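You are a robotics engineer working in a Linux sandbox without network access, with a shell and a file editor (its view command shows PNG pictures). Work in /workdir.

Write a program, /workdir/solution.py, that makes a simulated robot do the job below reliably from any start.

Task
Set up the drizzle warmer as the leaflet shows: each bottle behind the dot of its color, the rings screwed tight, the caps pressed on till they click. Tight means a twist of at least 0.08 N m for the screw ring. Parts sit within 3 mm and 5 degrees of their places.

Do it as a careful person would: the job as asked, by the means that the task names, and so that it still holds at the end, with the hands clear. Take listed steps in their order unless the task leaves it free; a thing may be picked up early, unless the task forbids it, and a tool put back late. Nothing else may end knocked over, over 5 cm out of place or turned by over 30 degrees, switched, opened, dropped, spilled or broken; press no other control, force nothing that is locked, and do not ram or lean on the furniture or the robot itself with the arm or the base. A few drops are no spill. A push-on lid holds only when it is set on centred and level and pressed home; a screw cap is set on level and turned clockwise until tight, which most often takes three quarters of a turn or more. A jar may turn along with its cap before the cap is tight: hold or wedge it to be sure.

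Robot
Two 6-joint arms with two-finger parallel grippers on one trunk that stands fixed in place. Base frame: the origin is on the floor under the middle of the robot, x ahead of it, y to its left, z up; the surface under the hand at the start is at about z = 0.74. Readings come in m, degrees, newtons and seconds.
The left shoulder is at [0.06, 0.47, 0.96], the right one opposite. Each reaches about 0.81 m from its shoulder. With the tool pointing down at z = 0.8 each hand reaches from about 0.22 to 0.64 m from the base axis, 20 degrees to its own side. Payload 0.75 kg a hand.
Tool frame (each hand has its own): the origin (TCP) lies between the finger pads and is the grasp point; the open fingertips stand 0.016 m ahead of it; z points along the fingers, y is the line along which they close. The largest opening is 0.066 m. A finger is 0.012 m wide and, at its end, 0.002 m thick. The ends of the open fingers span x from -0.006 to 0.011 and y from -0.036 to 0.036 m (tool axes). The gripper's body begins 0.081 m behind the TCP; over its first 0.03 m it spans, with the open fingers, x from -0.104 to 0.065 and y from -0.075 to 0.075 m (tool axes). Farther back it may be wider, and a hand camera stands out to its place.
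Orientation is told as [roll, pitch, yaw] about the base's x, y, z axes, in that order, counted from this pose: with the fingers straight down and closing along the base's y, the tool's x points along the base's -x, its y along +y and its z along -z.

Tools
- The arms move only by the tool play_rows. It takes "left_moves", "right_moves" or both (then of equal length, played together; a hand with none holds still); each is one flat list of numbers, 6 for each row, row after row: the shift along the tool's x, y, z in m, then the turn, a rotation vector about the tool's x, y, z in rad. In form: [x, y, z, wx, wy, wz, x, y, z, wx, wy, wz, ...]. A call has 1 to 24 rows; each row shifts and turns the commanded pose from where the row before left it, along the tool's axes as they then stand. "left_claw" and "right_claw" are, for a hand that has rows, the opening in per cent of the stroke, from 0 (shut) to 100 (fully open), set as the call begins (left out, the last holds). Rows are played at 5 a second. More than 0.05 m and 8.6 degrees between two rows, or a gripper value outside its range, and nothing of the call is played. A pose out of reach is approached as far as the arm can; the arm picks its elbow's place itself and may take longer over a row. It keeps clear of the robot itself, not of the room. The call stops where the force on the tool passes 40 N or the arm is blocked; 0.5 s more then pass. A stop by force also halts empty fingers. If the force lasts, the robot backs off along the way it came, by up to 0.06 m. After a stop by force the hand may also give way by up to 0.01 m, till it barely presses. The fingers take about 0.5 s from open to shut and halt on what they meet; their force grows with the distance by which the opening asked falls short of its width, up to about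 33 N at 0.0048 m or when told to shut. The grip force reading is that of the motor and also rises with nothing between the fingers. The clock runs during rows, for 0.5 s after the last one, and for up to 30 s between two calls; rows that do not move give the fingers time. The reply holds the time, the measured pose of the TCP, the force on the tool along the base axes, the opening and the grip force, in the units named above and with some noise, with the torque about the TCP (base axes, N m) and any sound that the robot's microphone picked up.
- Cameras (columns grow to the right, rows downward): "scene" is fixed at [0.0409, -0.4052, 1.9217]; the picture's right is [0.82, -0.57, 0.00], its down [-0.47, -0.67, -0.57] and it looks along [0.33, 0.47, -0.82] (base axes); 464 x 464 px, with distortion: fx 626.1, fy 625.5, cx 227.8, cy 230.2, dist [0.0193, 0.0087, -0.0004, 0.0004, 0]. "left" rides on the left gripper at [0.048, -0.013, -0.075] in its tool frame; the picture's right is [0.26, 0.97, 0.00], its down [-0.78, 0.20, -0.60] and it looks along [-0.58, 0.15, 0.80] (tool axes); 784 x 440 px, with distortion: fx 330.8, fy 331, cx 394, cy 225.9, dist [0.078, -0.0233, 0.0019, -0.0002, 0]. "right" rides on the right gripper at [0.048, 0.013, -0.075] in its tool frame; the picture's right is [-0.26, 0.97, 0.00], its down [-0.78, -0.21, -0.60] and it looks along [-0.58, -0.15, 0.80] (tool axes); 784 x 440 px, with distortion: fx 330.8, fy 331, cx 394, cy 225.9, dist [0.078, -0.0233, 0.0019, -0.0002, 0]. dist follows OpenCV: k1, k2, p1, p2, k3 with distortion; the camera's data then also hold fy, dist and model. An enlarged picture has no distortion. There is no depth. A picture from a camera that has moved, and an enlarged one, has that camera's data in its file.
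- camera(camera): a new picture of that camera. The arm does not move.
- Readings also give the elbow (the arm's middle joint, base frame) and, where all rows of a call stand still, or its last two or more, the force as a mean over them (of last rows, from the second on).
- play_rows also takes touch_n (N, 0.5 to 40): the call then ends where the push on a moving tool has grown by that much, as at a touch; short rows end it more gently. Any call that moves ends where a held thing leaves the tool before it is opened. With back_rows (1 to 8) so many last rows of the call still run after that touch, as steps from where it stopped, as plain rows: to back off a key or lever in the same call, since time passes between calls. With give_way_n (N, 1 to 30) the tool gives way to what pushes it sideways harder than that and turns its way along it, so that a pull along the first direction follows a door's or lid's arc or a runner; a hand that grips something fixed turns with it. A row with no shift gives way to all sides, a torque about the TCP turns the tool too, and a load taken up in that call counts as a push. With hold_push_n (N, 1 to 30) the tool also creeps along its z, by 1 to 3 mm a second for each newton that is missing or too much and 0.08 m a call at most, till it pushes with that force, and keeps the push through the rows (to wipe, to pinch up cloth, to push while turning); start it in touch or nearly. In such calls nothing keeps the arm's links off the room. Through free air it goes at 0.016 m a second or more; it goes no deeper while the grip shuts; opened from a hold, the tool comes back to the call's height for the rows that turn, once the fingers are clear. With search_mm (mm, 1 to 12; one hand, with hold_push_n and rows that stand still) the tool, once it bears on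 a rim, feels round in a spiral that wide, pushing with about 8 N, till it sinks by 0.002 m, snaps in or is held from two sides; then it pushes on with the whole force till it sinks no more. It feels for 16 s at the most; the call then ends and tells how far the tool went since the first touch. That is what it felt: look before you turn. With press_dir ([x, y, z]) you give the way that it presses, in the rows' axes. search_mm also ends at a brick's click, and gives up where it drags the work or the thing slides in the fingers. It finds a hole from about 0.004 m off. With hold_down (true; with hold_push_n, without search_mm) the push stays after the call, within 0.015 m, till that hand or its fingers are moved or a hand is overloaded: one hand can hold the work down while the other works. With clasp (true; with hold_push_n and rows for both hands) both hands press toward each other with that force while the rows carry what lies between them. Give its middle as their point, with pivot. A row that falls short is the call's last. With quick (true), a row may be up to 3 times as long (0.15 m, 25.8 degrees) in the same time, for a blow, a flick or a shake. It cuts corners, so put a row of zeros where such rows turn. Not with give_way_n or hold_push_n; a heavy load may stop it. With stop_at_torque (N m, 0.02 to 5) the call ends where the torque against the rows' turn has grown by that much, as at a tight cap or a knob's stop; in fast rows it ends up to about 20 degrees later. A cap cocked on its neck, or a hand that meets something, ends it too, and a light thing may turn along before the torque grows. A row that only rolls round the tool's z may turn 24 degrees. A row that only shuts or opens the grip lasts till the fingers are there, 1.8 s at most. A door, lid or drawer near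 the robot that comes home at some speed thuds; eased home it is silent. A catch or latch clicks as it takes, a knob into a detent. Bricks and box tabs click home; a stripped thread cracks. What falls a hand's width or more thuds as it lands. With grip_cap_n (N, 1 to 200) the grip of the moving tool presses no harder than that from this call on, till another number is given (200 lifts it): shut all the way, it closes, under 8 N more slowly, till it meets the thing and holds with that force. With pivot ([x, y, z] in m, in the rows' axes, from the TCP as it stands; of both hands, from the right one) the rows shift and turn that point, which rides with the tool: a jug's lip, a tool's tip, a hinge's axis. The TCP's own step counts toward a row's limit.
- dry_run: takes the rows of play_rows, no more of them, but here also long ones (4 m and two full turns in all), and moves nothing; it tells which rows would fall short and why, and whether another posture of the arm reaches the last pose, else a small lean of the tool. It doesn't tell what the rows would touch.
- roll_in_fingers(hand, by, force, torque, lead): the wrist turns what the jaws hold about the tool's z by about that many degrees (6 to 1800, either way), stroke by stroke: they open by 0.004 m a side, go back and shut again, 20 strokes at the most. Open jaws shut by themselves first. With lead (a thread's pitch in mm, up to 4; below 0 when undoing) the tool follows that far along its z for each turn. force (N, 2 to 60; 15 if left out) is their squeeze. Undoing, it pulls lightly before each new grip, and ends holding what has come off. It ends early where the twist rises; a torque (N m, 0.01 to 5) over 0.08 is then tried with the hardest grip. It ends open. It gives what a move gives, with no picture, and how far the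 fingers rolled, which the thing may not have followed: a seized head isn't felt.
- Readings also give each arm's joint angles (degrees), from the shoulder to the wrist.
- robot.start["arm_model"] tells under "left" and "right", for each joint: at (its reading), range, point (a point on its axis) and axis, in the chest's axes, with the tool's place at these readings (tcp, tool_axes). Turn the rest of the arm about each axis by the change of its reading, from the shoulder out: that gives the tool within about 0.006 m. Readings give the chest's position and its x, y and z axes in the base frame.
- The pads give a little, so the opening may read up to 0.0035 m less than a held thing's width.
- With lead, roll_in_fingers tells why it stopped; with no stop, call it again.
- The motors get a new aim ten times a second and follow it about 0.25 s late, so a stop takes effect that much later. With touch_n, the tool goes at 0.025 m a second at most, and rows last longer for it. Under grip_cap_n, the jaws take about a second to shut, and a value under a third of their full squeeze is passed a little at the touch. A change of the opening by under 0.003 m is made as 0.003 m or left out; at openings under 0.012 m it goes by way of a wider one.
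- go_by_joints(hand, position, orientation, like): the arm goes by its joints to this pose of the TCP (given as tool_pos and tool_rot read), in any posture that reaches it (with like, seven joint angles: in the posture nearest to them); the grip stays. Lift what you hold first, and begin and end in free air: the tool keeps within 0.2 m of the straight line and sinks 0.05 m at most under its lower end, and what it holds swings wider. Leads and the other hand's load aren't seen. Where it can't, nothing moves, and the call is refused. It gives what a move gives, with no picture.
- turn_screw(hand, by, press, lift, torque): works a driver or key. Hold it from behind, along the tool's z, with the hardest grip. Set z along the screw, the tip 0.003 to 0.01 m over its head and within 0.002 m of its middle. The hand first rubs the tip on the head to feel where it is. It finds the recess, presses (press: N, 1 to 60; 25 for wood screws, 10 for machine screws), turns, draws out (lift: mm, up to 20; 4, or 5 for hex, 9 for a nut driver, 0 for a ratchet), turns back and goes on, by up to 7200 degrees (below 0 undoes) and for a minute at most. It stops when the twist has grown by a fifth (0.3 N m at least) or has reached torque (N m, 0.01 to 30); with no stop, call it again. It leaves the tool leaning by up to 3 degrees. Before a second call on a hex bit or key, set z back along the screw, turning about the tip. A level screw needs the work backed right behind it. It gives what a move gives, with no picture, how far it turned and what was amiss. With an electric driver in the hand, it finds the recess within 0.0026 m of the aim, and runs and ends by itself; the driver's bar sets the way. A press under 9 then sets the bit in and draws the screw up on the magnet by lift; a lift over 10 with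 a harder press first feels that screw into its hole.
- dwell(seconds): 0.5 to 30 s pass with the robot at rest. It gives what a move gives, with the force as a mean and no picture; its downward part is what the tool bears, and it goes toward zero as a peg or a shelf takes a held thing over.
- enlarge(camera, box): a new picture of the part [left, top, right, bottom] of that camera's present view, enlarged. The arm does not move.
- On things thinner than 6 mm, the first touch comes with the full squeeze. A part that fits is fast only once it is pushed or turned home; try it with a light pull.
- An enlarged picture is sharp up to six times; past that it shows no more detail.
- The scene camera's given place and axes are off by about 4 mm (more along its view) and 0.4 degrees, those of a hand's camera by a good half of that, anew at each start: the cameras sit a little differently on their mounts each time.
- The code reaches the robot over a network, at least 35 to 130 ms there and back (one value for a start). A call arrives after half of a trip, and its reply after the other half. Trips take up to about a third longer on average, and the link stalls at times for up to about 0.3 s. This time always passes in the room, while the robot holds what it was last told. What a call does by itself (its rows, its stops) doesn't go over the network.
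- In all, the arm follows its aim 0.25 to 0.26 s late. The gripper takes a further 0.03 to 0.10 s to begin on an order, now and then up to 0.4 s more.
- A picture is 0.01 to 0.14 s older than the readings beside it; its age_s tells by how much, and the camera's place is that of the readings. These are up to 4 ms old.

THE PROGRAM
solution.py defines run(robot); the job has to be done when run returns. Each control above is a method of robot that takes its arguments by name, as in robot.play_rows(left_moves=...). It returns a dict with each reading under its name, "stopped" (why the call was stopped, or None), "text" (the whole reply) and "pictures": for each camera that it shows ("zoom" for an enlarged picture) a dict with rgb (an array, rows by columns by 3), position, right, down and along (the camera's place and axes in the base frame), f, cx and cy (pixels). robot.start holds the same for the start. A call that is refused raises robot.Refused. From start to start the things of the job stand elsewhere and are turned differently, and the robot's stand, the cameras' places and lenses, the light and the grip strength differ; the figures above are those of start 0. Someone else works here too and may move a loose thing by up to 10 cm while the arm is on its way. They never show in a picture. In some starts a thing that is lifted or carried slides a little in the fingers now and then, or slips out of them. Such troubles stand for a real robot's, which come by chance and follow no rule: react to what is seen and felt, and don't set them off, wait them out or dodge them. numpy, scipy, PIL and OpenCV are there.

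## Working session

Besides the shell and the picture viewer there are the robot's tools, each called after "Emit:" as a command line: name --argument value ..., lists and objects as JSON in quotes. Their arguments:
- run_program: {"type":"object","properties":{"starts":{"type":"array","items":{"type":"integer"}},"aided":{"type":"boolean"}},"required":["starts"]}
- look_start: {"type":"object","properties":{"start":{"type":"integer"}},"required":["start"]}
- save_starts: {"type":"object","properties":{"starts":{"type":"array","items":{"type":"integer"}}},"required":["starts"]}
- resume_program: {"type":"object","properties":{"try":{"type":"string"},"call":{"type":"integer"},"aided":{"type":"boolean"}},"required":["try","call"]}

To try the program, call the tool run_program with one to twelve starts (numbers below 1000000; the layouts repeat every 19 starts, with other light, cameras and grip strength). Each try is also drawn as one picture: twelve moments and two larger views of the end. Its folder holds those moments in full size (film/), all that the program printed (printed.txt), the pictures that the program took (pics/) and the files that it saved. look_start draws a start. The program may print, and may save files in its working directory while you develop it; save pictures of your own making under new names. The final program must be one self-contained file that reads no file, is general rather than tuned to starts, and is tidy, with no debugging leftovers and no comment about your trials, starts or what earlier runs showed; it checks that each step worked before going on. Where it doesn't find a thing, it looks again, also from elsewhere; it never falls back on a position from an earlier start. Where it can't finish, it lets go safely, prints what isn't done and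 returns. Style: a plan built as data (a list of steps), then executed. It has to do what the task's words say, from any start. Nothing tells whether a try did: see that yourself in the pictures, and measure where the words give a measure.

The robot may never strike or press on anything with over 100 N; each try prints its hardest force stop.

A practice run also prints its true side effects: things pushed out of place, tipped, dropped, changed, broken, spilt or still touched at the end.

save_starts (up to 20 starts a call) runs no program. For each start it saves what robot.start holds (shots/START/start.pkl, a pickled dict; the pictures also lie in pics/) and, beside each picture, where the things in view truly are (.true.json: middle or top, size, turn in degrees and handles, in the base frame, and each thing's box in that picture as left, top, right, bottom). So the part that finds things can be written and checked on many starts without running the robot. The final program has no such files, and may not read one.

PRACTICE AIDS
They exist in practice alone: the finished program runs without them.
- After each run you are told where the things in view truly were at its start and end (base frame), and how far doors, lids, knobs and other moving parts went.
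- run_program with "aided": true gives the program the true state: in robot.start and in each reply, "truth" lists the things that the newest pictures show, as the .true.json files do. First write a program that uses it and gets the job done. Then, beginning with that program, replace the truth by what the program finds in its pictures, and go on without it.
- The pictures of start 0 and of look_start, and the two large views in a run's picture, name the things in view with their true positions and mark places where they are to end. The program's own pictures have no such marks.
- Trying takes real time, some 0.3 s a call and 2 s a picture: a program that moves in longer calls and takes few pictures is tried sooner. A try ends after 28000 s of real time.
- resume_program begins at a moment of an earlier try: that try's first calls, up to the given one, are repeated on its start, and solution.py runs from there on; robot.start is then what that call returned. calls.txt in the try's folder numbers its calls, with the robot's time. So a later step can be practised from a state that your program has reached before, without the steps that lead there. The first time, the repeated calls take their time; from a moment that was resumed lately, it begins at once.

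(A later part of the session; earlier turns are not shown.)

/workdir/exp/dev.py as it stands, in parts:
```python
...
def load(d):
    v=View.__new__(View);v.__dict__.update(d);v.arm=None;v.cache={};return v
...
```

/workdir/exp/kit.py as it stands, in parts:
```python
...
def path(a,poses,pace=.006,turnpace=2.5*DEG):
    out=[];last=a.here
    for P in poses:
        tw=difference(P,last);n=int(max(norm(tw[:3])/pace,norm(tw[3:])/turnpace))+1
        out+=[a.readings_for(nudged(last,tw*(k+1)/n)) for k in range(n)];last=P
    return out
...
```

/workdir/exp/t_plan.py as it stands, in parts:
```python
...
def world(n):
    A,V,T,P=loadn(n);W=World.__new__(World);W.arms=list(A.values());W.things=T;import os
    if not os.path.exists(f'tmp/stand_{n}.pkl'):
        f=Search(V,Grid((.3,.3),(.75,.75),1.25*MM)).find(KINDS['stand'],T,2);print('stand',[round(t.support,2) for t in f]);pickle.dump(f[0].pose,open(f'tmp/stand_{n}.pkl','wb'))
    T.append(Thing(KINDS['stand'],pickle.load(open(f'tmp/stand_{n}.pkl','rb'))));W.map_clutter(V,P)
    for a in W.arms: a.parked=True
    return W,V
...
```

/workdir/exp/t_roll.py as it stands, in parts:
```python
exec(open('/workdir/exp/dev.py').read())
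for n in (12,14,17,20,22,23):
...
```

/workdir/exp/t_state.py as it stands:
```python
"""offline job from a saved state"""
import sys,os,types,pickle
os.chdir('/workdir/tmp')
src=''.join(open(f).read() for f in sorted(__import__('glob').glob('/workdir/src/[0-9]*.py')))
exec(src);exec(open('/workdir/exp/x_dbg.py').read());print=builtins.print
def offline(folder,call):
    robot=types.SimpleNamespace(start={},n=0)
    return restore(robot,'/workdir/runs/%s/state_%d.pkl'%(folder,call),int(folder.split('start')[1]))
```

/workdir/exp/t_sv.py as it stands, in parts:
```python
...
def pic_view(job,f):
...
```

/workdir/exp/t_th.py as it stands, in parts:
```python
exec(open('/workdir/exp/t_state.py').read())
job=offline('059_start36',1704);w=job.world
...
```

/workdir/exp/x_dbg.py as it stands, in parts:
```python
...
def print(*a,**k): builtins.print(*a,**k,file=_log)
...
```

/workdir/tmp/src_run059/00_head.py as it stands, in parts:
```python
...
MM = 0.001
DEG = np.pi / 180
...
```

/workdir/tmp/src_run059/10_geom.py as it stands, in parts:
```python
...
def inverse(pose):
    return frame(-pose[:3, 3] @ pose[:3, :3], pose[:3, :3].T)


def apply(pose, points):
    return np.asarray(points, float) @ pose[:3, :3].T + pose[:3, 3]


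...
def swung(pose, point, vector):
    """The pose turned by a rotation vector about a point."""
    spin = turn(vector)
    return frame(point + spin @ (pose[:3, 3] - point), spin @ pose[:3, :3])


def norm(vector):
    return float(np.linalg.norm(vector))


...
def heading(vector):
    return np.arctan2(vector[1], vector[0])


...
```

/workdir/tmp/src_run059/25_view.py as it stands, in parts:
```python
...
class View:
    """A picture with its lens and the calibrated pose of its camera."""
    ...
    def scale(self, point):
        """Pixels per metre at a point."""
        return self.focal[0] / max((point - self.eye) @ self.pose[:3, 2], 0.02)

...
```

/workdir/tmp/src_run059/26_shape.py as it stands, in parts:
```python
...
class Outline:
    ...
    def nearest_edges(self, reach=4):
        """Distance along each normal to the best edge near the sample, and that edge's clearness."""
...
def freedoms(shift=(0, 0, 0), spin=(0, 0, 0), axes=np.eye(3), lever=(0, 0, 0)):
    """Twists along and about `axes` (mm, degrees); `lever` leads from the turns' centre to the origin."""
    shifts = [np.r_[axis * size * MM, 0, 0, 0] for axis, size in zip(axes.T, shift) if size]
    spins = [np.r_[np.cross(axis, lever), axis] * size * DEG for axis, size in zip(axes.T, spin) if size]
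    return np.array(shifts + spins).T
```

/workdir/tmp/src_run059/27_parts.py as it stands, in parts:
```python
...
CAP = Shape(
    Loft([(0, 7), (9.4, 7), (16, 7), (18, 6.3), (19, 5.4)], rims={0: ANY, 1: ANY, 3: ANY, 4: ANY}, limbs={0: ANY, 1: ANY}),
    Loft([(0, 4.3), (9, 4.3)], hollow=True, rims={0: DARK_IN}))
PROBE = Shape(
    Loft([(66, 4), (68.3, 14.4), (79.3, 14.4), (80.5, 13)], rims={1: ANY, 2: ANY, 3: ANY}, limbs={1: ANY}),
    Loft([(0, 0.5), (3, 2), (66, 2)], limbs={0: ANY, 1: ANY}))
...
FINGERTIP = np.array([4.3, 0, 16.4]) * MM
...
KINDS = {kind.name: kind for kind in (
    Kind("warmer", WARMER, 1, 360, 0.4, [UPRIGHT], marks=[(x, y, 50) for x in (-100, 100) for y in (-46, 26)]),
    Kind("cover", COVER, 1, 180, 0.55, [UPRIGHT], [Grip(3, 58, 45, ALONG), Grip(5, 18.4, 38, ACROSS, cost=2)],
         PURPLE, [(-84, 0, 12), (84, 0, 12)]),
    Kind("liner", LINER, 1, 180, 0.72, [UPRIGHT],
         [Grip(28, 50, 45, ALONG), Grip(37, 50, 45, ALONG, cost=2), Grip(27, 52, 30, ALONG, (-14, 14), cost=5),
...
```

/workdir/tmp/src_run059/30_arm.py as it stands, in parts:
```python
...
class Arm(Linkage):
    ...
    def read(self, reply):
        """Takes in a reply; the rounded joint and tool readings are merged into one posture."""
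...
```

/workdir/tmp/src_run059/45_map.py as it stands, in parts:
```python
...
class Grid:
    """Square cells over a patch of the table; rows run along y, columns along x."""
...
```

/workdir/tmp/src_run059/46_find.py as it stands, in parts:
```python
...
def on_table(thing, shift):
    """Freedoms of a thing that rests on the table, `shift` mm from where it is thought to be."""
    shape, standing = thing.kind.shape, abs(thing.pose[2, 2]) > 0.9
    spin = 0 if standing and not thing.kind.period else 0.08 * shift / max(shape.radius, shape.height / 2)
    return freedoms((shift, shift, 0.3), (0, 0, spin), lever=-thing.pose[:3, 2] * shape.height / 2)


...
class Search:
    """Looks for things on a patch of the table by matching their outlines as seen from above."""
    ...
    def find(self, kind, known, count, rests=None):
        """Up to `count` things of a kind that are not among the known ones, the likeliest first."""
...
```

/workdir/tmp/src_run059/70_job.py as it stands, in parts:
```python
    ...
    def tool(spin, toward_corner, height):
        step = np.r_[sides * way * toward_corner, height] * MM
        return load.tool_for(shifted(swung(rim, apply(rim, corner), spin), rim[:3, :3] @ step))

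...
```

View /workdir/tmp/m1.png

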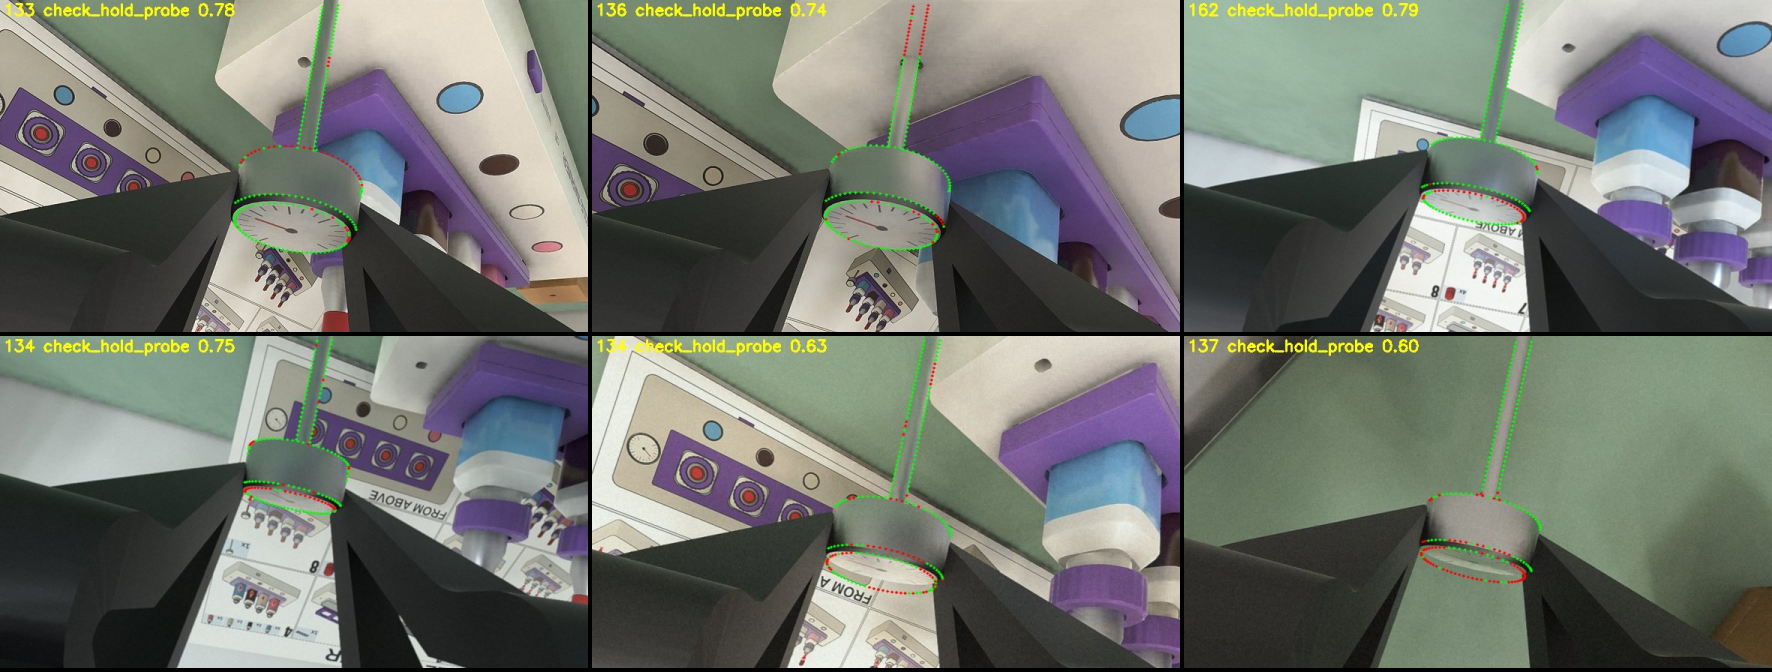

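```bash
cd /workdir && cat src/26_shape.py | sed -n 120,260p; sed -n 1,140p exp/x_dbg.py; ls runs/059_start36/pics | tail -60 | head -40 | tr '\n' ' '
```

```text
        shown = facing & view.shows(points, 4)
        if shape is not FINGERTIPS:
            shown &= ~view.behind_fingers(points)
        for other, place in others:
            if shown.any():
                shown[shown] = ~other.hides(apply(inverse(place), points[shown]),
                                            apply(inverse(place), view.eye), -0.7 * MM)
        self.view, self.share = view, shown.sum() / max(facing.sum(), 1)
        self.points, self.spots, self.cues = points[shown], spots[shown], cues[shown]
        self.normals = (normals * np.where(out < 0, -1, 1)[:, None])[shown]
        self.crosswise = shape.long & (abs(outward[shown, 0]) > 0.9)

    def slopes(self, origin, freedom):
        """Pixel motion of every sample for each column of `freedom` (twists about `origin`)."""
        moves = freedom[:3].T[:, None] + np.cross(freedom[3:].T[:, None], self.points - origin)
        return (self.view.project(self.points + 0.01 * moves) - self.spots).transpose(1, 2, 0) / 0.01

    def nearest_edges(self, reach=4):
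        """Distance along each normal to the best edge near the sample, and that edge's clearness."""
        steps = np.arange(-reach - 3, reach + 3.1, 0.5)
        along = self.normals[:, ::-1] * [-1, 1]
        grid = (self.spots[:, None] + steps[:, None] * self.normals[:, None]).astype(np.float32)
        colours = self.view.rgb.astype(np.float32)
        lines = np.mean([cv2.remap(colours, grid + (k * along[:, None]).astype(np.float32), None,
                                   cv2.INTER_LINEAR, borderMode=cv2.BORDER_REPLICATE)
                         for k in (-2, -1, 0, 1, 2)], axis=0)
        change = 2 * ndimage.gaussian_filter1d(lines, 1.6, axis=1, order=1) / (lines.mean(1, keepdims=True) + 20)
        strength = np.where((self.cues == ANY)[:, None], np.linalg.norm(change, axis=2),
                            np.einsum("nkc,nc->nk", change, CUES[self.cues]))
        before, here, after = strength[:, :-2], strength[:, 1:-1], strength[:, 2:]
        peaks = np.where((here >= before) & (here > after), clearness(here, self.view), 0)
        best = (peaks * np.exp(-0.5 * (steps[1:-1] / (0.6 * reach)) ** 2)).argmax(1)
        a, b, c, clear = (values[np.arange(len(best)), best] for values in (before, here, after, peaks))
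        return steps[1:-1][best] + 0.25 * np.clip((c - a) / np.maximum(2 * b - a - c, 1e-6), -1, 1), clear


def clearness(strength, view):
    """Maps an edge's contrast per pixel to 0..1."""
    power = np.maximum(strength, 0) ** 2
    return power / (power + view.faint ** 2)


@functools.lru_cache(12)
def edge_directions(view, cue, shrink):
    """For every direction, how clearly an edge of this cue lies at each pixel."""
    small = cv2.resize(view.rgb, None, fx=1 / shrink, fy=1 / shrink, interpolation=cv2.INTER_AREA)
    smooth = np.log(cv2.GaussianBlur(small.astype(np.float32), (0, 0), 0.9) + 20)
    dx, dy = (cv2.Sobel(smooth, cv2.CV_32F, i, 1 - i, scale=0.125) for i in (1, 0))
    if cue == ANY:
        xx, xy, yy = (dx * dx).sum(2), (dx * dy).sum(2), (dy * dy).sum(2)
        size, angle = np.sqrt(xx + yy), 0.5 * np.arctan2(2 * xy, xx - yy)
    else:
        size, angle = cv2.cartToPolar(dx @ CUES[cue], dy @ CUES[cue])
    clear = 255 * clearness(size, view) * (0.4 + 0.6 * size / (cv2.dilate(size, np.ones((3, 3))) + 1e-6))
    agree = (np.cos(angle - k * np.float32(2 * np.pi / BINS)) for k in range(BINS))
    return np.array([(clear * np.square(np.square(a * a * (a > 0) if cue else a * a))).astype(np.uint8) for a in agree])


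def edge_maps(view, cue, shrink, slack):
    """Like edge_directions, for edges within `slack` of each pixel."""
    maps, box = edge_directions(view, cue, shrink), (2 * slack + 1,) * 2
    return np.array([cv2.blur(cv2.dilate(m, np.ones(box)), box) for m in maps]) if slack else maps


def search(outlines, origin, freedom):
    """Coarse to fine: the mix of the freedoms that lays most samples on edges."""
    random = np.random.default_rng(0)
    outlines = [o for o in outlines if len(o.points)]
    slopes = [o.slopes(origin, freedom) for o in outlines]
    sway = np.sqrt(np.vstack([(s ** 2).sum(1) for s in slopes]).mean(0))
    trials = 1.3 * random.normal(size=(3000, len(sway)))
    blur = max(norm(sway) / 7, 1.0)
    for _ in range(5):
        score, count = -0.006 * (trials ** 2).sum(1), sum(min(len(o.points), 160) for o in outlines)
        for outline, slope in zip(outlines, slopes):
            some = np.linspace(0, len(slope) - 1, min(len(slope), 160)).astype(int)
            shrink = 2 if outline.view.focal[0] > 600 or blur > 3 else 1
            bins = np.round(np.arctan2(*outline.normals[some].T[::-1]) * BINS / (2 * np.pi)).astype(int) % BINS
            spots = (outline.spots[some, :, None] + slope[some] @ trials.T + 0.5) / shrink
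            for cue in set(outline.cues[some]):
                maps = edge_maps(outline.view, cue, shrink, int(blur / shrink))
                own = outline.cues[some] == cue
                u, v = (np.clip(spots[own, k], 0, maps.shape[2 - k] - 1).astype(int) for k in (0, 1))
                score += maps[bins[own, None], v, u].sum(0) / (255.0 * count)
        best = trials[np.argsort(-score)[:60]]
        jitter = np.minimum(0.8 * blur / np.maximum(sway, 1e-6), 0.4)
        trials = np.vstack([best, np.repeat(best, 24, 0) + jitter * random.normal(size=(1440, len(sway)))])
        blur = max(blur * 0.55, 0.7)
    return best[0]


class Fit:
    """A shape fitted to views, starting from `pose` and free along the 1-sigma twists in `freedom`.

    `support` is the share of the shown outline that lies on edges; a long shape's ends have to agree too.
    `share` tells how much of the outline shows.
    """

    def __init__(self, shape, pose, views, freedom, others=(), coarse=True):
        self.pose, self.support, self.share = pose, 0.0, 0.0
        origin, state = pose[:3, 3], np.zeros(freedom.shape[1])
        for reach in ([None] if coarse else []) + [4, 3, 2, 2]:
            self.outlines = [o for o in (Outline(shape, self.pose, v, others) for v in views) if len(o.points)]
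            if sum(len(o.points) for o in self.outlines) < 12:
                self.support = 0.0
                return
            if reach is None:
                state = search(self.outlines, origin, freedom)
            else:
                state = self.refined(state, freedom, reach)
            self.pose = nudged(pose, freedom @ state)
        self.share = max(o.share for o in self.outlines)

    def refined(self, state, freedom, reach):
        slope = np.vstack([np.einsum("nak,na->nk", o.slopes(self.pose[:3, 3], freedom), o.normals)
                           for o in self.outlines])
        gap, clear = np.hstack([o.nearest_edges(reach) for o in self.outlines])
        near = np.concatenate([np.full(len(o.points), np.hypot(0.7, 0.1 * MM * o.view.scale(self.pose[:3, 3])))
                               for o in self.outlines])
        change = np.zeros(len(state))
        for _ in range(4):
            agree = clear / (1 + ((gap - slope @ change) / near) ** 2) ** 2
            weight = agree / near ** 2 * min(1, 60 / len(gap))
            normal = slope.T @ (slope * weight[:, None]) + np.eye(len(state))
            change = np.linalg.solve(normal, slope.T @ (weight * gap) - state)
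        match = clear / (1 + ((gap - slope @ change) / (1.5 * near)) ** 4)
        crosswise = match[np.concatenate([o.crosswise for o in self.outlines])]
        self.support = float(min(match.mean(), 2 * crosswise.mean() if len(crosswise) > 5 else 1))
        self.covariance = freedom @ np.linalg.inv(normal) @ freedom.T
        return state + change


def freedoms(shift=(0, 0, 0), spin=(0, 0, 0), axes=np.eye(3), lever=(0, 0, 0)):
    """Twists along and about `axes` (mm, degrees); `lever` leads from the turns' centre to the origin."""
    shifts = [np.r_[axis * size * MM, 0, 0, 0] for axis, size in zip(axes.T, shift) if size]
    spins = [np.r_[np.cross(axis, lever), axis] * size * DEG for axis, size in zip(axes.T, spin) if size]
    return np.array(shifts + spins).T




# ======== development diagnostics (not part of the final program) ========
import pickle, time, traceback
np.set_printoptions(precision=1,suppress=True,linewidth=220,floatmode='fixed',sign=' ')
import builtins
_log=open('log.txt','a',buffering=1)
def print(*a,**k): builtins.print(*a,**k,file=_log)
traceback.print_exc=lambda: print(traceback.format_exc())
class D: n=0;calls=0;truth={};job=None;pics=0;step='';heard=[];robot=None;clock=0
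def _draw(fit,label):
    for o in fit.outlines[:2]:
        im=o.view.rgb.copy();gap,clear=o.nearest_edges(3);near=np.hypot(.7,.1*MM*o.view.scale(fit.pose[:3,3]))
        for s,g,c in zip(o.spots,gap,clear): cv2.circle(im,tuple((s*8).round().astype(int).tolist()),10,(0,255,0) if abs(g)<1.5*near and c>.4 else (255,0,0),-1,cv2.LINE_AA,3)
        cv2.putText(im,'%d %s %.2f'%(D.n,label,fit.support),(4,20),0,.7,(255,255,0),2)
        cv2.imwrite('f%03d_%s%s.jpg'%(D.n,label,'' if o is fit.outlines[0] else '_b'),im[...,::-1],[1,85])
_Fit=Fit
class Fit(_Fit):
    def __init__(self,shape,pose,views,freedom,others=(),coarse=True):
        import sys;who=sys._getframe(1).f_code.co_name;who=sys._getframe(1).f_code.co_qualname.split('.')[0] if who[0]=='<' and 'check_hold' in sys._getframe(1).f_code.co_qualname else who;_Fit.__init__(self,shape,pose,views,freedom,others,coarse)
        if who in('find','landmark_tracks','take_stock','sight_fingers'): return
        D.n+=1;name=[k for k,v in globals().items() if v is shape][0].lower();d=difference(self.pose,pose)
        print('    f%d %s %s sup %.2f sh %.2f d'%(D.n,who,name,self.support,self.share),d[:3]/MM,d[3:]/DEG);_draw(self,who+'_'+name)
        if self.support<.5 or D.keep: pickle.dump(dict(name=name,pose=pose,freedom=freedom,views=[{k:x for k,x in v.__dict__.items() if k not in('arm','cache')} for v in views],others=[([k for k,v in globals().items() if v is s][0],p) for s,p in others]),open('f%03d.pkl'%D.n,'wb'))
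D.keep=False;D.limit=4000;D.more=900
def truths(p,r=.02):
    for t in D.truth or []:
        m=t.get('centre')
        if m is not None and norm(np.array(m[:2])-p[:2])<r: print('      TRUE',t['name'],t['centre'],t['yaw'],t['tilt'])
def _wrap(owner,name,after):
    f=owner[name] if isinstance(owner,dict) else getattr(owner,name)
    def g(*a,**k):
        r=f(*a,**k);after(r,*a,**k);return r
    owner.__setitem__(name,g) if isinstance(owner,dict) else setattr(owner,name,g)
def _note(a): return [l[:200] for l in a.reply['text'].split('\n') if not l.strip().startswith(('left_','right_','chest','clock'))]
def _force(a): return np.array(a.reply[a.side+'_wrist_force'])
def _read(r,a,reply):
    if reply is a.robot.start: return
    D.calls+=1;D.clock=reply['clock'];extra=[l for l in reply['text'].split('\n') if 'heard' in l]
    if (reply['stopped'] and 'torque' not in reply['stopped']) or extra: print('    !',D.robot.n,a.side,(reply['stopped'] or '')[:90],*extra)
_wrap(Arm,'read',_read)
_wrap(Arm,'settle',lambda r,a,pose,top,point=np.zeros(3),tolerance=.6*MM,afresh=True:norm(a.miss(pose,point))>tolerance and print('    settle left',a.miss(pose,point)/MM))
_wrap(Arm,'drop',lambda r,a,pose,top:norm(a.miss(pose,FINGERTIP))>4*MM and print('    drop miss',a.miss(pose,FINGERTIP)/MM))
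_wrap(Arm,'lower',lambda r,a,pose,point=np.zeros(3),*x,**k:print('    lower miss',a.miss(pose,point)/MM,'F',_force(a)))
_take=take
def take(w,m):
    print('  take',m.thing.kind.name,m.arm.side,m.thing.middle/MM,'lean %.0f pitch %.0f'%(lean_of(m.thing.pose)/DEG,m.hold.pitch/DEG),'*'*(m.hold.grip.cost>0),'cost %.1f'%m.cost,'->',m.station[:3,3]/MM if m.station is not None else 'seat','call',D.robot.n)
    try: _take(w,m)
    except Setback: print('    opening %.1f'%(m.arm.opening/MM));raise
    print('    took %.1f'%(m.arm.opening/MM),'off',(m.arm.load.hold-inverse(m.final.tool))[:3,3]/MM)
_wrap(globals(),'set_on',lambda r,a,pose,deep,att:print('    set_on',(a.load.thing.pose-pose)[:3,3]/MM,'F',_force(a)))
_wrap(globals(),'tip_in',lambda r,a,rim,*x:print('    tip_in',difference(a.load.thing.pose,rim)[:3]/MM,difference(a.load.thing.pose,rim)[3:]/DEG,'F',_force(a)))
def _turned(r,j,poses,*s,**k):
    a=j.world.arms[0];e=a.miss(poses[-1],Z*.011)/MM
    print(' %d%s:%.2f'%(len(poses),'s'*len(k),a.twist),e if norm(e)>2 else '',end='' if r else 'STOP')
_wrap(Job,'turn_through',_turned)
_wrap(Job,'screw_ring',lambda r,j,s,b:print(' turned %.0f'%(j.turned[s]/DEG)))
_wrap(globals(),'press_home',lambda r,a,goal:print('    pressed',r,a.miss(goal,FINGERTIP)/MM,'over',(a.here-a.aim)[:3,3]/MM,_force(a)))
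_wrap(Job,'look_over',lambda r,j,slot:(print('    yaw %.1f of %.1f'%(r[1]/DEG,yaw_of(j.one('cover').pose)/DEG)),truths(j.stacks[slot]['bottle'].middle)))
def _keep(views,name): pickle.dump(dict(views=[dict({k:x for k,x in v.__dict__.items() if k not in('arm','cache')},tint=v.arm.table_tint) for v in views],truth=D.truth),open(name,'wb'))
_wrap(World,'examine',lambda r,*a,**k:setattr(D,'views',r))
_wrap(World,'inspect',lambda r,w,t,p:r or _keep(D.views,'inspect_%d.pkl'%D.robot.n))
_wrap(World,'inspect',lambda r,w,t,p:print('  inspect',t.kind.name,p/MM,r,t.middle/MM,'lean %.0f'%(lean_of(t.pose)/DEG)))
_wrap(World,'take_stock',lambda r,w,v:print('  stock',' '.join('%s%d'%(t.kind.name[:3],t.support*100) for t in w.things),'wall %.3f'%w.wall))
_wrap(Search,'find',lambda r,s,k,*a:s.grid is not AREA and print('    find',k.name,[(round(t.support,2),round(lean_of(t.pose)/DEG)) for t in r]))
import fcntl,ctypes,gc,resource
def _locked(owner,name):
    f=getattr(owner,name)
    def g(*a,**k):
        if D.lock: return f(*a,**k)
        D.lock=open('/workdir/tmp/heavy.lock');fcntl.flock(D.lock,fcntl.LOCK_EX)
        try: return f(*a,**k)
        finally:
            for v in a[1]: v.cache.clear()
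            edge_directions.cache_clear();gc.collect();ctypes.CDLL('libc.so.6').malloc_trim(0);D.lock.close();D.lock=None
    setattr(owner,name,g)
D.lock=None;_locked(World,'take_stock');cv2.setNumThreads(1)
_attempt=attempt
def _save(job,name):
    names={id(t):i for i,t in enumerate(job.world.things)}
    pickle.dump(dict(arms=[dict({k:v for k,v in a.__dict__.items() if k not in('robot','lens','reply','load','lag','drop_lag')},lags=[{k:v for k,v in l.__dict__.items() if k!='linkage'} for l in(a.lag,a.drop_lag)],lens_data=dict(f=a.lens.focal[0],fy=a.lens.focal[1],cx=a.lens.centre[0],cy=a.lens.centre[1],dist=a.lens.bend)) for a in job.world.arms],things=[dict(t.__dict__,kind=t.kind.name) for t in job.world.things],
        world={k:getattr(job.world,k) for k in('wall','clutter','table')},stacks=[{k:names[id(t)] for k,t in s.items()} for s in job.stacks],job=dict(turned=job.turned),n=D.n),open(name,'wb'))
def attempt(job,step):
    def action(*a):
        try: step.action(*a)
        except Setback: raise
        except Exception: traceback.print_exc();raise
    return _attempt(job,step._replace(action=action))
class Limit(BaseException): pass
class Counter:
    def __init__(s,r): s.r=r;s.n=0;s.start=r.start;s.Refused=r.Refused
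    def __getattr__(s,k):
        f=getattr(s.r,k)
        def g(**a):
            s.n+=1
            try: r=f(**a)
            except s.Refused as e: print('    REFUSED',k,str(e)[:200]);raise
            if r.get('truth'): D.truth=r['truth']
            if s.n>D.limit: raise Limit('call limit')
            return r
        return g
_run=run
def run(robot):
    D.robot=Counter(robot);t=time.time()
    try: _run(D.robot)
    except BaseException: traceback.print_exc()
    print('calls',D.robot.n,'clock',D.clock,'real %.0f'%(time.time()-t));builtins.print(open('log.txt').read().split('\n')[-3][:150])
def restore(robot,name,start):
    """Job from a saved state (for resume_program)."""
    S=pickle.load(open(name,'rb'));S0=pickle.load(open('/workdir/shots/%d/start.pkl'%(start%19),'rb'))
    job=Job.__new__(Job);w=job.world=World.__new__(World);w.__dict__.update(S['world']);w.arms=[];D.n=S['n']
    for d in S['arms']:
        a=Arm.__new__(Arm);a.__dict__.update(d);a.robot=robot;a.load=None;a.mirror=1 if a.side=='left' else -1;a.shunned=d.get('shunned',[]);a.reply=robot.start
        pic=dict(rgb=np.zeros((*a.picture_size[::-1],3),np.uint8),**d['lens_data']) if 'lens_data' in d else S0['pictures'][a.side]
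        a.lag,a.drop_lag=Lag(a),Lag(a,DROP_BIAS)
        for l,s in zip((a.lag,a.drop_lag),d.get('lags',[])): l.__dict__.update(s)
        a.lens=View(pic,a);w.arms.append(a)
    w.things=[]
    for d in S['things']:
        t=Thing(KINDS[d['kind']],d['pose']);t.__dict__.update(dict(d,kind=KINDS[d['kind']]));w.things.append(t)
    job.stacks=[{k:w.things[i] for k,i in s.items()} for s in S['stacks']]
    job.turned=[0.]*4;job.drawn=False
    for k,v in S.get('job',{}).items(): setattr(job,k,v)
    return job
def resumed(folder,call,first,last=99):
    """Makes run() carry on with PLAN[first:last] from a saved state."""
    global run
    def run(robot):
        global Job
        D.robot=Counter(robot);D.robot.n=call;D.limit=call+D.more;t=time.time()
        job=restore(D.robot,'/workdir/runs/%s/state_%d.pkl'%(folder,call),int(folder.split('start')[1]))
        try:
            if callable(first): first(job)
            else: work_off(job,PLAN[first:last])
        except BaseException: traceback.print_exc()
        print('calls',D.robot.n,'clock',D.clock,'real %.0f'%(time.time()-t))
543_zoom.json 543_zoom.png 549_zoom.json 549_zoom.png 555_zoom.json 555_zoom.png 567_zoom.json 567_zoom.png 586_zoom.json 586_zoom.png 593_zoom.json 593_zoom.png 596_zoom.json 596_zoom.png 601_zoom.json 601_zoom.png 608_zoom.json 608_zoom.png 620_zoom.json 620_zoom.png 632_zoom.json 632_zoom.png 639_zoom.json 639_zoom.png 643_zoom.json 643_zoom.png 647_zoom.json 647_zoom.png 653_zoom.json 653_zoom.png 676_zoom.json 676_zoom.png 697_zoom.json 697_zoom.png 764_zoom.json 764_zoom.png 768_zoom.json 768_zoom.png 771_zoom.json 771_zoom.png 
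```

```bash
cd /workdir && ls runs/059_start36/pics/*.png | sed 's/.*\///' | sort -n | awk -F_ '$1>1381' | head -24 | tr '\n' ' '; sed -n 1,75p src/25_view.py; sed -n 270,303p src/30_arm.py
```

```text
1386_zoom.png 1402_zoom.png 1417_zoom.png 1428_zoom.png 1449_zoom.png 1470_left.png 1472_zoom.png 1474_zoom.png 1519_left.png 1521_zoom.png 1523_zoom.png 1566_left.png 1568_zoom.png 1570_zoom.png 1624_left.png 1626_zoom.png 1628_zoom.png 1684_zoom.png 1697_zoom.png 1706_zoom.png 1711_zoom.png 1716_zoom.png 1721_zoom.png 1726_zoom.png # ---------------------------------------------------------------------------------------------
# Pictures
# ---------------------------------------------------------------------------------------------

class View:
    """A picture with its lens and the calibrated pose of its camera."""

    def __init__(self, picture, arm=None):
        self.rgb = np.ascontiguousarray(picture["rgb"], np.uint8)
        self.size = np.array(self.rgb.shape[1::-1])
        self.focal = np.array([picture["f"], picture.get("fy", picture["f"])])
        self.centre = np.array([picture["cx"], picture["cy"]])
        self.bend = np.array(picture.get("dist", np.zeros(5)), float)
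        self.arm, self.cache = arm, {}
        if arm:
            self.joints, self.opening = arm.q.copy(), arm.opening
            self.pose, self.tool = arm.camera_pose(arm.q, arm.errors), arm.here
        else:
            self.tool = None
            self.pose = frame(picture["position"],
                              np.array([picture[k] for k in ("right", "down", "along")]).T)

    @property
    def eye(self):
        return self.pose[:3, 3]

    def pixels(self, local):
        """Pixels of points given in the camera's frame."""
        spot = local[..., :2] / np.maximum(local[..., 2:], 0.005)
        x, y = spot[..., 0], spot[..., 1]
        k1, k2, p1, p2, _ = self.bend
        square = np.minimum(x * x + y * y, 2.2)
        skew = np.stack([2 * p1 * x * y + p2 * (square + 2 * x * x),
                         p1 * (square + 2 * y * y) + 2 * p2 * x * y], -1)
        return (spot * (1 + k1 * square + k2 * square ** 2)[..., None] + skew) * self.focal + self.centre

    def project(self, points):
        return self.pixels((np.asarray(points) - self.eye) @ self.pose[:3, :3])

    def normalised(self, pixels):
        lens = np.array([[self.focal[0], 0, self.centre[0]], [0, self.focal[1], self.centre[1]], [0, 0, 1]])
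        spots = np.asarray(pixels, float).reshape(-1, 1, 2)
        return cv2.undistortPointsIter(spots, lens, self.bend, None, None, (3, 20, 1e-8))[:, 0]

    def rays(self, pixels):
        spots = self.normalised(pixels)
        return unit(np.c_[spots, np.ones(len(spots))]) @ self.pose[:3, :3].T

    def at_height(self, pixels, height):
        rays = self.rays(pixels)
        return self.eye + rays * ((height - self.eye[2]) / np.minimum(rays[:, 2:], -0.02))

    def scale(self, point):
        """Pixels per metre at a point."""
        return self.focal[0] / max((point - self.eye) @ self.pose[:3, 2], 0.02)

    def shows(self, points, border=0):
        spots = self.project(points)
        ahead = (np.asarray(points) - self.eye) @ self.pose[:3, 2] > 0.02
        return ahead & np.all((spots > border) & (spots < self.size - 1 - border), axis=-1)

    def behind_fingers(self, points, margin=0.8 * MM):
        """Whether a finger of the camera's own hand stands between points and the lens."""
        hidden = np.zeros(len(points), bool)
        if self.tool is None:
            return hidden
        for side, planes in itertools.product((1, -1), FINGER_PLANES):
            ends = apply(inverse(self.tool), np.vstack([self.eye, points])) * [1, side, 1] - Y * self.opening / 2
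            heights = ends @ planes[:, :3].T + planes[:, 3] - margin
            rise = heights[1:] - heights[0]
            crossing = -heights[0] / np.where(abs(rise) < 1e-9, 1e-9, rise)
            enters = np.where(rise < 0, crossing, 0).max(1)
            leaves = np.where(rise >= 0, crossing, 1).min(1)
            hidden |= np.maximum(enters, 0) < np.minimum(leaves, 1)
        return hidden

    # -- camera

    def view_from(self, tool):
        """The view that the camera would have with the tool at a pose, less its picture."""
        view = copy.copy(self.lens)
        view.tool, view.pose, view.opening = tool, tool @ nudged(self.mount, self.errors[10:16]), self.opening
        return view

    def look(self, points=None, margin=0.0):
        """A picture, enlarged as far as it still shows these points with a margin round them.

        The arm is first given time to stop swinging.
        """
        self.take_reply(self.robot.dwell(seconds=0.5))
        if points is not None:
            local = apply(inverse(self.camera_pose(self.q, self.errors)), np.reshape(points, (-1, 3)))
            spots, border = self.lens.pixels(local), margin * self.lens.focal[0] / np.maximum(local[:, 2:], 0.05)
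            low, high = (spots - border).min(0), (spots + border).max(0)
            half = self.picture_size / 2 * max(((high - low) / self.picture_size).max(), 1 / 5)
            if half[0] < 0.4 * self.picture_size[0]:
                middle = np.clip((low + high) / 2, half, self.picture_size - half)
                box = np.r_[middle - half, middle + half].round().astype(int).tolist()
                return View(self.robot.enlarge(camera=self.side, box=box)["pictures"]["zoom"], self)
        return View(self.robot.camera(camera=self.side)["pictures"][self.side], self)


def eased(rows):
    """Shares of the way at the end of each row, slow over the first two and the last three rows."""
    index = np.arange(rows)
    speed = np.minimum(np.minimum((index + 1) / 2, ((rows - index) / 3) ** 1.5), 1)
    return np.cumsum(speed) / speed.sum()
```

```bash
cd /workdir && cat > exp/t_th2.py <<'E'
exec(open('/workdir/exp/t_sv.py').read())
import re
Fit=_Fit
def num(f): return int(os.path.basename(f).split('_')[0])
def cases(folder):
    log=open('/workdir/runs/%s/log.txt'%folder).read()
    m=re.findall(r'take thermometer (\w+) .* pitch (-?\d+) .*-> seat call (\d+)',log)
    side,pitch,call=m[0] if '36' in folder else m[-1]
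    states=sorted(int(f.split('_')[-1][:-4]) for f in glob.glob('/workdir/runs/%s/state_*.pkl'%folder))
    job=offline(folder,max(s for s in states if s<=int(call)))
    arm=[a for a in job.world.arms if a.side==side][0]
    fs=sorted(glob.glob('/workdir/runs/%s/pics/*.png'%folder),key=num)
    out=[]
    for f,g in zip(fs,fs[1:]):
        if num(f)>int(call) and 'zoom' not in f and 'zoom' in g:
            job.world.arms=[arm];v=pic_view(job,g);v.opening=.0269;out.append((g,v))
    hold=min((h for h in KINDS['thermometer'].holds if h.facing==0),key=lambda h:abs(h.pitch/DEG-int(pitch)))
    return arm,hold,out
if __name__=='__main__':
  for folder in sys.argv[1:]:
    arm,hold,out=cases(folder)
    for g,v in out[:4]:
        pose=v.tool@inverse(hold.tool);axes,pivot=v.tool[:3,:3],apply(v.tool,FINGERTIP-4*MM*Z)
        res=[]
        for p in range(-12,25,3):
            P=swung(pose,pivot,axes[:,1]*p*DEG)
            f=Fit(PROBE,P,[v],freedoms((1.5,.3,1.5),(.9,.2,.9),axes,P[:3,3]-pivot));res.append(f.support)
        print(folder,num(g),'pitch %.0f'%(hold.pitch/DEG),' '.join('%2.0f'%(100*r) for r in res),flush=True)
E
echo "                            -12 -9 -6 -3  0  3  6  9 12 15 18 21 24"; python exp/t_th2.py 059_start{36,20,21,24,26,27,28,30,32,33,34,35}
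```

```text
                            -12 -9 -6 -3  0  3  6  9 12 15 18 21 24
059_start36 1472 pitch 38 57 67 73 71 65 65 56 53 52 51 47 51 44
059_start36 1521 pitch 38 52 60 64 69 72 72 66 60 56 52 52 48 49
059_start36 1568 pitch 38 45 44 42 58 62 62 63 74 67 54 54 55 56
059_start36 1626 pitch 38 47 46 46 54 47 58 63 61 72 65 63 61 60
059_start20 1594 pitch 38 53 54 59 71 77 69 55 56 59 58 51 51 46
059_start21 2422 pitch 45 59 64 74 73 78 68 65 62 60 59 61 60 65
059_start24 1491 pitch 38 62 63 75 74 80 69 64 59 60 59 52 52 55
059_start26 1651 pitch 38 50 55 67 69 73 54 53 51 52 54 45 44 50
059_start27 1356 pitch 38 31 35 32 36 33 37 38 40 36 39 39 43 42
059_start27 1372 pitch 38 52 56 69 72 77 68 57 51 53 55 55 50 45
059_start28 1609 pitch 38 25 24 24 25 24 27 27 29 31 31 34 29 30
059_start28 1626 pitch 38 62 57 74 72 86 74 67 62 60 63 58 48 52
059_start30 1539 pitch 45 52 55 65 72 76 66 57 60 57 54 52 54 54
059_start32 1793 pitch 45 12 12 12 12 13 12 13 14 14 15 13 12 13
059_start32 1839 pitch 45 57 60 68 78 82 68 67 66 62 62 53 57 55
059_start33 1539 pitch 38 60 61 73 80 86 71 62 60 58 60 57 55 48
059_start34 2321 pitch 52 29 31 32 33 32 37 34 33 36 34 36 33 32
059_start34 2341 pitch 52 59 61 68 71 73 70 60 60 55 54 53 56 50
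059_start35 1571 pitch 38 31 32 33 31 29 26 28 27 27 30 29 32 30
059_start35 1586 pitch 38 56 61 72 73 76 68 61 57 58 54 59 51 51
```

```bash
cd /workdir && awk '/^== 17/{p=1} /^== 21/{p=0} p' runs/059_start34/log.txt | grep -E "^==|take cap (l|r)|inspect|^[a-z]|find|pressed|opening" | cut -c1-170 | head -70; echo; awk '/^== 3/{exit} 1' runs/059_start21/log.txt | grep -v "^    f[0-9]* sightings" | cut -c1-170 | head -120
```

```text
== 17 cap pressed onto bottle 1 call 1776 t 2500 cpu 90 mem 239
  take cap right [ 498.9 -213.5  749.5] lean 0 pitch 7  cost 5.1 -> [ 340.0    1.3  740.0] call 1776
  take cap left [ 340.0    1.3  749.5] lean 0 pitch 15  cost 0.9 -> seat call 1813
    pressed True [-2.1  0.4  1.2] over [10.4 -7.8 27.6] [ 9.0 -2.8 26.5]
== 18 cap pressed onto bottle 2 call 1864 t 2594 cpu 91 mem 229
  take cap right [ 456.6 -117.7  749.5] lean 0 pitch 7  cost 6.1 -> [341.2 -18.7 740.0] call 1864
  take cap left [341.2 -18.7 749.5] lean 0 pitch 22  cost 2.0 -> seat call 1893
    pressed True [-1.4  0.7  0.4] over [ 8.4 -9.5 27.7] [ 2.5 -2.1 23.1]
== 19 cap pressed onto bottle 3 call 1940 t 2674 cpu 92 mem 242
  take cap right [ 674.3 -151.2  749.4] lean 0 pitch 38  cost 11.9 -> [ 446.2    8.8  740.0] call 1940
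  take cap left [ 446.2    8.8  749.5] lean 0 pitch 30  cost 3.8 -> seat call 1971
    pressed True [-1.1  0.7  0.8] over [ 7.1 -9.7 24.2] [-0.8  0.0 17.8]
== 20 cap pressed onto bottle 4 call 2011 t 2751 cpu 93 mem 255
cap pressed onto bottle 4: no way is open to bring a cap to its place
== 20 cap pressed onto bottle 4 call 2014 t 2755 cpu 94 mem 264
    find cap [(0.66, 90)]
    find cap []
  inspect cap [ 641.5 -200.5  747.0] True [ 642.3 -201.3  746.9] lean 90
cap pressed onto bottle 4: no way is open to bring a cap to its place
== 20 cap pressed onto bottle 4 call 2032 t 2778 cpu 97 mem 283
    find cap [(0.57, 90)]
    find cap []
  inspect cap [ 642.3 -201.3  746.9] True [ 642.0 -200.6  746.9] lean 90
cap pressed onto bottle 4: no way is open to bring a cap to its place
== 20 cap pressed onto bottle 4 call 2047 t 2797 cpu 100 mem 277
    find cap [(0.57, 90)]
    find cap []
  inspect cap [ 642.0 -200.6  746.9] True [ 641.9 -200.6  747.2] lean 90
cap pressed onto bottle 4: no way is open to bring a cap to its place
== 20 cap pressed onto bottle 4 call 2062 t 2815 cpu 103 mem 277
    find cap [(0.58, 90)]
    find cap []
  inspect cap [ 641.9 -200.6  747.2] True [ 642.1 -200.4  747.0] lean 90
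  take cap right [ 642.1 -200.4  747.0] lean 90 pitch -0 * cost 21.6 -> [410.7 -48.5 747.0] call 2074
    opening 30.7
cap pressed onto bottle 4: the fingers did not get down beside the cap
== 20 cap pressed onto bottle 4 call 2105 t 2860 cpu 106 mem 273
    find cap [(0.55, 90)]
    find cap []
  inspect cap [ 642.4 -200.9  746.9] True [ 641.5 -200.6  746.9] lean 90
  take cap right [ 641.5 -200.6  746.9] lean 90 pitch -0 * cost 29.3 -> [410.7 -48.5 747.0] call 2119
  take cap left [402.5 -43.7 747.0] lean 90 pitch -38  cost 9.9 -> seat call 2156
    pressed True [-0.8  0.1 -1.5] over [ 6.1 -8.7 23.4] [10.8 -6.1 17.8]

== 0 look over the table call 0 t 0 cpu 1 mem 110
  stock war91 cov77 lin91 sta94 bot79 bot78 bot69 bot68 rin85 rin83 rin80 rin79 cap78 cap77 cap76 cap73 the80 noz70 noz70 noz64 noz46 wall 0.655
    find cap [(0.36, 0)]
    find cap []
  inspect cap [512.6 -91.3 746.9] False [512.6 -91.3 746.9] lean 90
    find cap [(0.6, 90), (0.35, 0), (0.3, 0)]
    find cap []
    find cap [(0.37, 90)]
    find cap []
  inspect cap [512.4 -91.0 747.0] False [512.6 -91.3 746.9] lean 90
    find cap [(0.36, 90)]
    find cap []
  inspect cap [511.8 -91.2 747.0] False [512.6 -91.3 746.9] lean 90
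look over the table: a cap is nowhere to be seen
== 0 look over the table call 208 t 251 cpu 68 mem 381
  stock war90 cov76 lin88 sta93 bot78 bot77 bot70 bot70 rin83 rin82 rin80 rin73 cap78 cap76 cap76 cap72 the79 noz72 noz69 noz66 noz43 wall 0.656
    find cap [(0.36, 90)]
    find cap []
  inspect cap [513.3 -90.7 746.9] False [513.3 -90.7 746.9] lean 90
    find cap [(0.57, 90), (0.31, 0), (0.28, 0)]
    find cap []
    find cap [(0.35, 90)]
    find cap []
  inspect cap [513.2 -91.1 746.9] False [513.3 -90.7 746.9] lean 90
    find cap [(0.36, 90)]
    find cap []
  inspect cap [513.5 -90.8 746.9] False [513.3 -90.7 746.9] lean 90
look over the table: a cap is nowhere to be seen
== 0 look over the table call 422 t 508 cpu 120 mem 399
  stock war91 cov77 lin89 sta92 bot78 bot70 bot70 bot67 rin85 rin83 rin81 rin76 cap78 cap78 cap76 cap73 the80 noz71 noz68 noz67 noz43 wall 0.656
    find cap [(0.54, 90)]
    find cap []
  inspect cap [513.2 -91.1 747.0] True [513.3 -91.0 746.9] lean 90
    find nozzle [(0.65, 0)]
  inspect nozzle [644.8 -76.0 756.5] True [648.3 -75.4 756.8] lean 0
== 1 parts behind the warmer to the front call 524 t 639 cpu 164 mem 306
== 2 liner into the well call 524 t 639 cpu 166 mem 282
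  take liner left [ 469.0  209.5  762.6] lean 0 pitch 7 * cost 6.8 -> seat call 524
    f1 take liner sup 0.91 sh 0.62 d [ 0.2  0.7  0.2] [ 0.0  0.0 -0.0]
    took 50.6 off [ 0.2  0.0 -0.3]
    f2 check_hold liner sup 0.53 sh 0.67 d [ 0.2  0.4 -0.5] [ 0.6 -1.9  0.2]
    f3 check_hold liner sup 0.65 sh 0.67 d [-0.3  0.3 -0.2] [ 0.7 -1.7 -0.2]
    f4 check_hold liner sup 0.75 sh 0.67 d [-0.8  0.2 -0.5] [ 0.7 -0.5 -0.7]
    f5 check_hold liner sup 0.95 sh 0.67 d [-1.1  0.1 -1.0] [ 0.6  0.6 -1.3]
    f6 check_hold liner sup 0.92 sh 0.67 d [-2.3  0.0 -0.4] [ 1.4  1.6 -1.2]
    f7 check_hold liner sup 0.51 sh 0.67 d [-1.2  1.3 -1.7] [ 2.8  1.6 -0.4]
    f8 check_hold liner sup 0.46 sh 0.67 d [-1.0  1.7 -1.9] [ 3.4  1.8 -0.3]
    f9 sight warmer sup 0.94 sh 0.29 d [-0.2  0.3 -0.0] [ 0.0  0.0 -0.1]
    drop miss [ 1.6 -1.3  4.1]
    settle left [-0.9 -0.7 -0.9]
    tip_in [ 3.2 -1.7 -2.0] [-0.4 -0.9 -0.0] F [-18.2   9.3   9.0]
    f10 check_hold liner sup 0.61 sh 0.67 d [ 0.9 -0.0 -0.3] [-0.4 -2.2  0.6]
    f11 check_hold liner sup 0.61 sh 0.67 d [ 0.4  0.1 -0.6] [-0.1 -0.9  0.3]
    f12 check_hold liner sup 0.90 sh 0.66 d [ 0.3  0.4 -1.0] [ 0.2 -0.1 -0.0]
    f13 check_hold liner sup 0.95 sh 0.67 d [ 0.1  0.2 -1.5] [ 0.4  0.6 -0.4]
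    f14 sight warmer sup 0.98 sh 0.34 d [ 0.3  0.2  0.1] [ 0.0  0.0  0.1]
    drop miss [ 2.0 -1.5  5.0]
    settle left [ 1.0 -0.7  1.7]
    ! 583 left stopped in row 8 (left hand): the force on the tool passed its limit at 40 N (the readings
    tip_in [-10.5   4.3  19.0] [-1.5 -3.3 -0.4] F [-25.3  12.3  10.1]
    f15 check_hold liner sup 0.93 sh 0.66 d [ 0.1 -0.0 -2.6] [ 0.6 -0.1  0.5]
    f16 sight warmer sup 0.96 sh 0.27 d [-6.6  3.3 -0.2] [ 0.0  0.0 -0.2]
    settle left [-0.7  0.9  0.9]
    tip_in [-4.3  3.2 17.3] [-1.3 -2.9  0.1] F [-28.7  14.0  13.4]
    f17 check_hold liner sup 0.95 sh 0.67 d [-0.1 -0.3 -0.4] [ 0.3 -0.1 -0.1]
    f18 sight warmer sup 0.97 sh 0.26 d [-5.4  2.8 -0.1] [ 0.0  0.0  0.3]
    settle left [-1.3  0.9 -2.8]
    tip_in [  1.2   0.2  15.6] [-1.2 -2.8  0.0] F [-30.0  14.0  12.3]
    f19 check_hold liner sup 0.92 sh 0.67 d [ 0.0 -0.1 -0.2] [-0.1  0.0  0.1]
    f20 sight warmer sup 0.98 sh 0.27 d [-2.9  1.7  0.0] [ 0.0  0.0  0.1]
    tip_in [ 1.4 -0.4  9.2] [-0.9 -2.1  0.1] F [-30.0  14.6   8.5]
liner into the well: the liner does not go into the well
    f21 check_hold liner sup 0.92 sh 0.67 d [ 0.0 -0.2  0.0] [-0.1 -0.0  0.0]
== 2 liner into the well call 662 t 790 cpu 169 mem 309
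  take liner left [ 469.2  210.1  762.8] lean 0 pitch 0 * cost 6.0 -> seat call 662
    f22 take liner sup 0.92 sh 0.63 d [ 2.2 -1.4  0.2] [ 0.0 -0.0 -0.0]
    took 50.9 off [-0.4  0.0  0.1]
    f23 check_hold liner sup 0.92 sh 0.66 d [ 1.9 -0.1 -1.2] [-1.0 -4.7  0.0]
    f24 check_hold liner sup 0.95 sh 0.66 d [ 1.3 -0.5 -1.5] [-0.8 -3.3  0.0]
    f25 check_hold liner sup 0.96 sh 0.66 d [ 0.4 -0.6 -1.8] [-0.4 -1.7  0.0]
    f26 check_hold liner sup 0.97 sh 0.66 d [-0.5 -0.7 -2.0] [-0.0  0.2  0.0]
    f27 check_hold liner sup 0.90 sh 0.66 d [-0.4 -0.9 -2.6] [ 0.1  0.8  0.1]
    f28 check_hold liner sup 0.36 sh 0.66 d [ 0.0 -0.2 -3.1] [ 0.3  1.0  0.1]
    f29 check_hold liner sup 0.61 sh 0.66 d [ 0.1  0.1 -2.0] [ 0.3  0.1  0.3]
    f30 sight warmer sup 0.96 sh 0.28 d [-3.1  2.2 -0.1] [ 0.0  0.0  0.1]
    tip_in [ -0.7   0.2 -11.9] [ 0.2  0.1 -0.1] F [-26.5  15.0  -0.8]
    lower miss [ 0.6  0.8  0.3] F [ 0.8 -0.4  5.8]
    f31 check_hold liner sup 0.96 sh 0.66 d [ 0.6  0.3 -0.1] [ 0.4 -1.4  0.2]
    f32 check_hold liner sup 0.97 sh 0.66 d [-0.4  0.3 -0.3] [ 0.7  0.4  0.2]
    f33 check_hold liner sup 0.92 sh 0.66 d [-0.9  0.3 -0.7] [ 1.0  1.5  0.2]
    f34 check_hold liner sup 0.89 sh 0.66 d [-0.5  0.3 -1.3] [ 1.0  1.5  0.3]
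    f35 leave_in_well liner sup 0.94 sh 0.62 d [ 0.6 -0.9  0.4] [-0.1  0.2  0.1]
```

```bash
cd /workdir && ls runs/059_start*/inspect_*.pkl; cat > exp/t_cap.py <<'E'
exec(open('/workdir/exp/t_state.py').read())
exec(open('/workdir/exp/dev.py').read().split('\n',0)[0]) if 0 else None
import glob
def load_views(f):
    S=pickle.load(open(f,'rb'));vs=[]
    for d in S['views']:
        v=View.__new__(View);v.__dict__.update(d);v.cache={};v.arm=types.SimpleNamespace(table_tint=d['tint']);vs.append(v)
    return vs,S['truth']
def draw(fit,pad=40):
    out=[]
    for o in fit.outlines:
        im=cv2.resize(o.view.rgb,None,fx=2,fy=2,interpolation=cv2.INTER_CUBIC);gap,clear=o.nearest_edges(3);near=np.hypot(.7,.1*MM*o.view.scale(fit.pose[:3,3]))
        for s,g,c in zip(o.spots*2+.5,gap,clear): cv2.circle(im,tuple((s*8).round().astype(int).tolist()),10,(0,255,0) if abs(g)<1.5*near and c>.4 else (0,0,255),-1,cv2.LINE_AA,3)
        c=(o.spots.mean(0)*2).astype(int);out.append(cv2.getRectSubPix(im,(400,400),(int(c[0]),int(c[1]))))
    return np.hstack(out+[np.zeros((400,400,3),np.uint8)]*(4-len(out)))
if __name__=='__main__':
  rows=[]
  for f in sorted(glob.glob('/workdir/runs/059_start21/inspect_*.pkl'))[:4]:
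    vs,truth=load_views(f);p=np.array([.513,-.091,.747]);r=.0095+.018
    s=Search(vs,Grid(p-r,p+r,.7*MM));k=KINDS['cap']
    F=_Fit;Fit=_Fit
    found=s.find(k,[],1,[k.rests[1]]);t=found[0]
    fit=F(CAP,t.pose,vs,on_table(t,.5),(),False)
    print(f,t.support,fit.support,t.middle/MM,heading(t.pose[:3,2])/DEG,[(x['centre'],x['yaw'],x['tilt']) for x in truth if 'cap' in x['name'] and norm(np.array(x['centre'])-p)<.02])
    rows.append(draw(fit))
  cv2.imwrite('/workdir/tmp/m1.png',np.vstack(rows)[...,::-1])
E
python exp/t_cap.py
```

```text
runs/059_start20/inspect_105.pkl
runs/059_start21/inspect_117.pkl
runs/059_start21/inspect_205.pkl
runs/059_start21/inspect_298.pkl
runs/059_start21/inspect_329.pkl
runs/059_start21/inspect_419.pkl
runs/059_start21/inspect_88.pkl
runs/059_start24/inspect_87.pkl
runs/059_start28/inspect_386.pkl
    find cap [(0.36, 90)]
/workdir/runs/059_start21/inspect_117.pkl 0.36072004174635014 0.31661533498202515 [517.7 -89.9 747.0] -114.21619671483894 []
    find cap [(0.49, 90)]
/workdir/runs/059_start21/inspect_205.pkl 0.48881090411150535 0.6749927185619652 [512.4 -91.0 747.3] -23.658852843943695 []
    find cap [(0.54, 90)]
/workdir/runs/059_start21/inspect_298.pkl 0.5428098007516241 0.6959554297227515 [513.3 -90.9 746.8] -25.12737254743814 []
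    find cap [(0.45, 90)]
/workdir/runs/059_start21/inspect_329.pkl 0.4496680068317966 0.4464734911625057 [513.1 -90.7 746.8] -24.122195587519602 []
```

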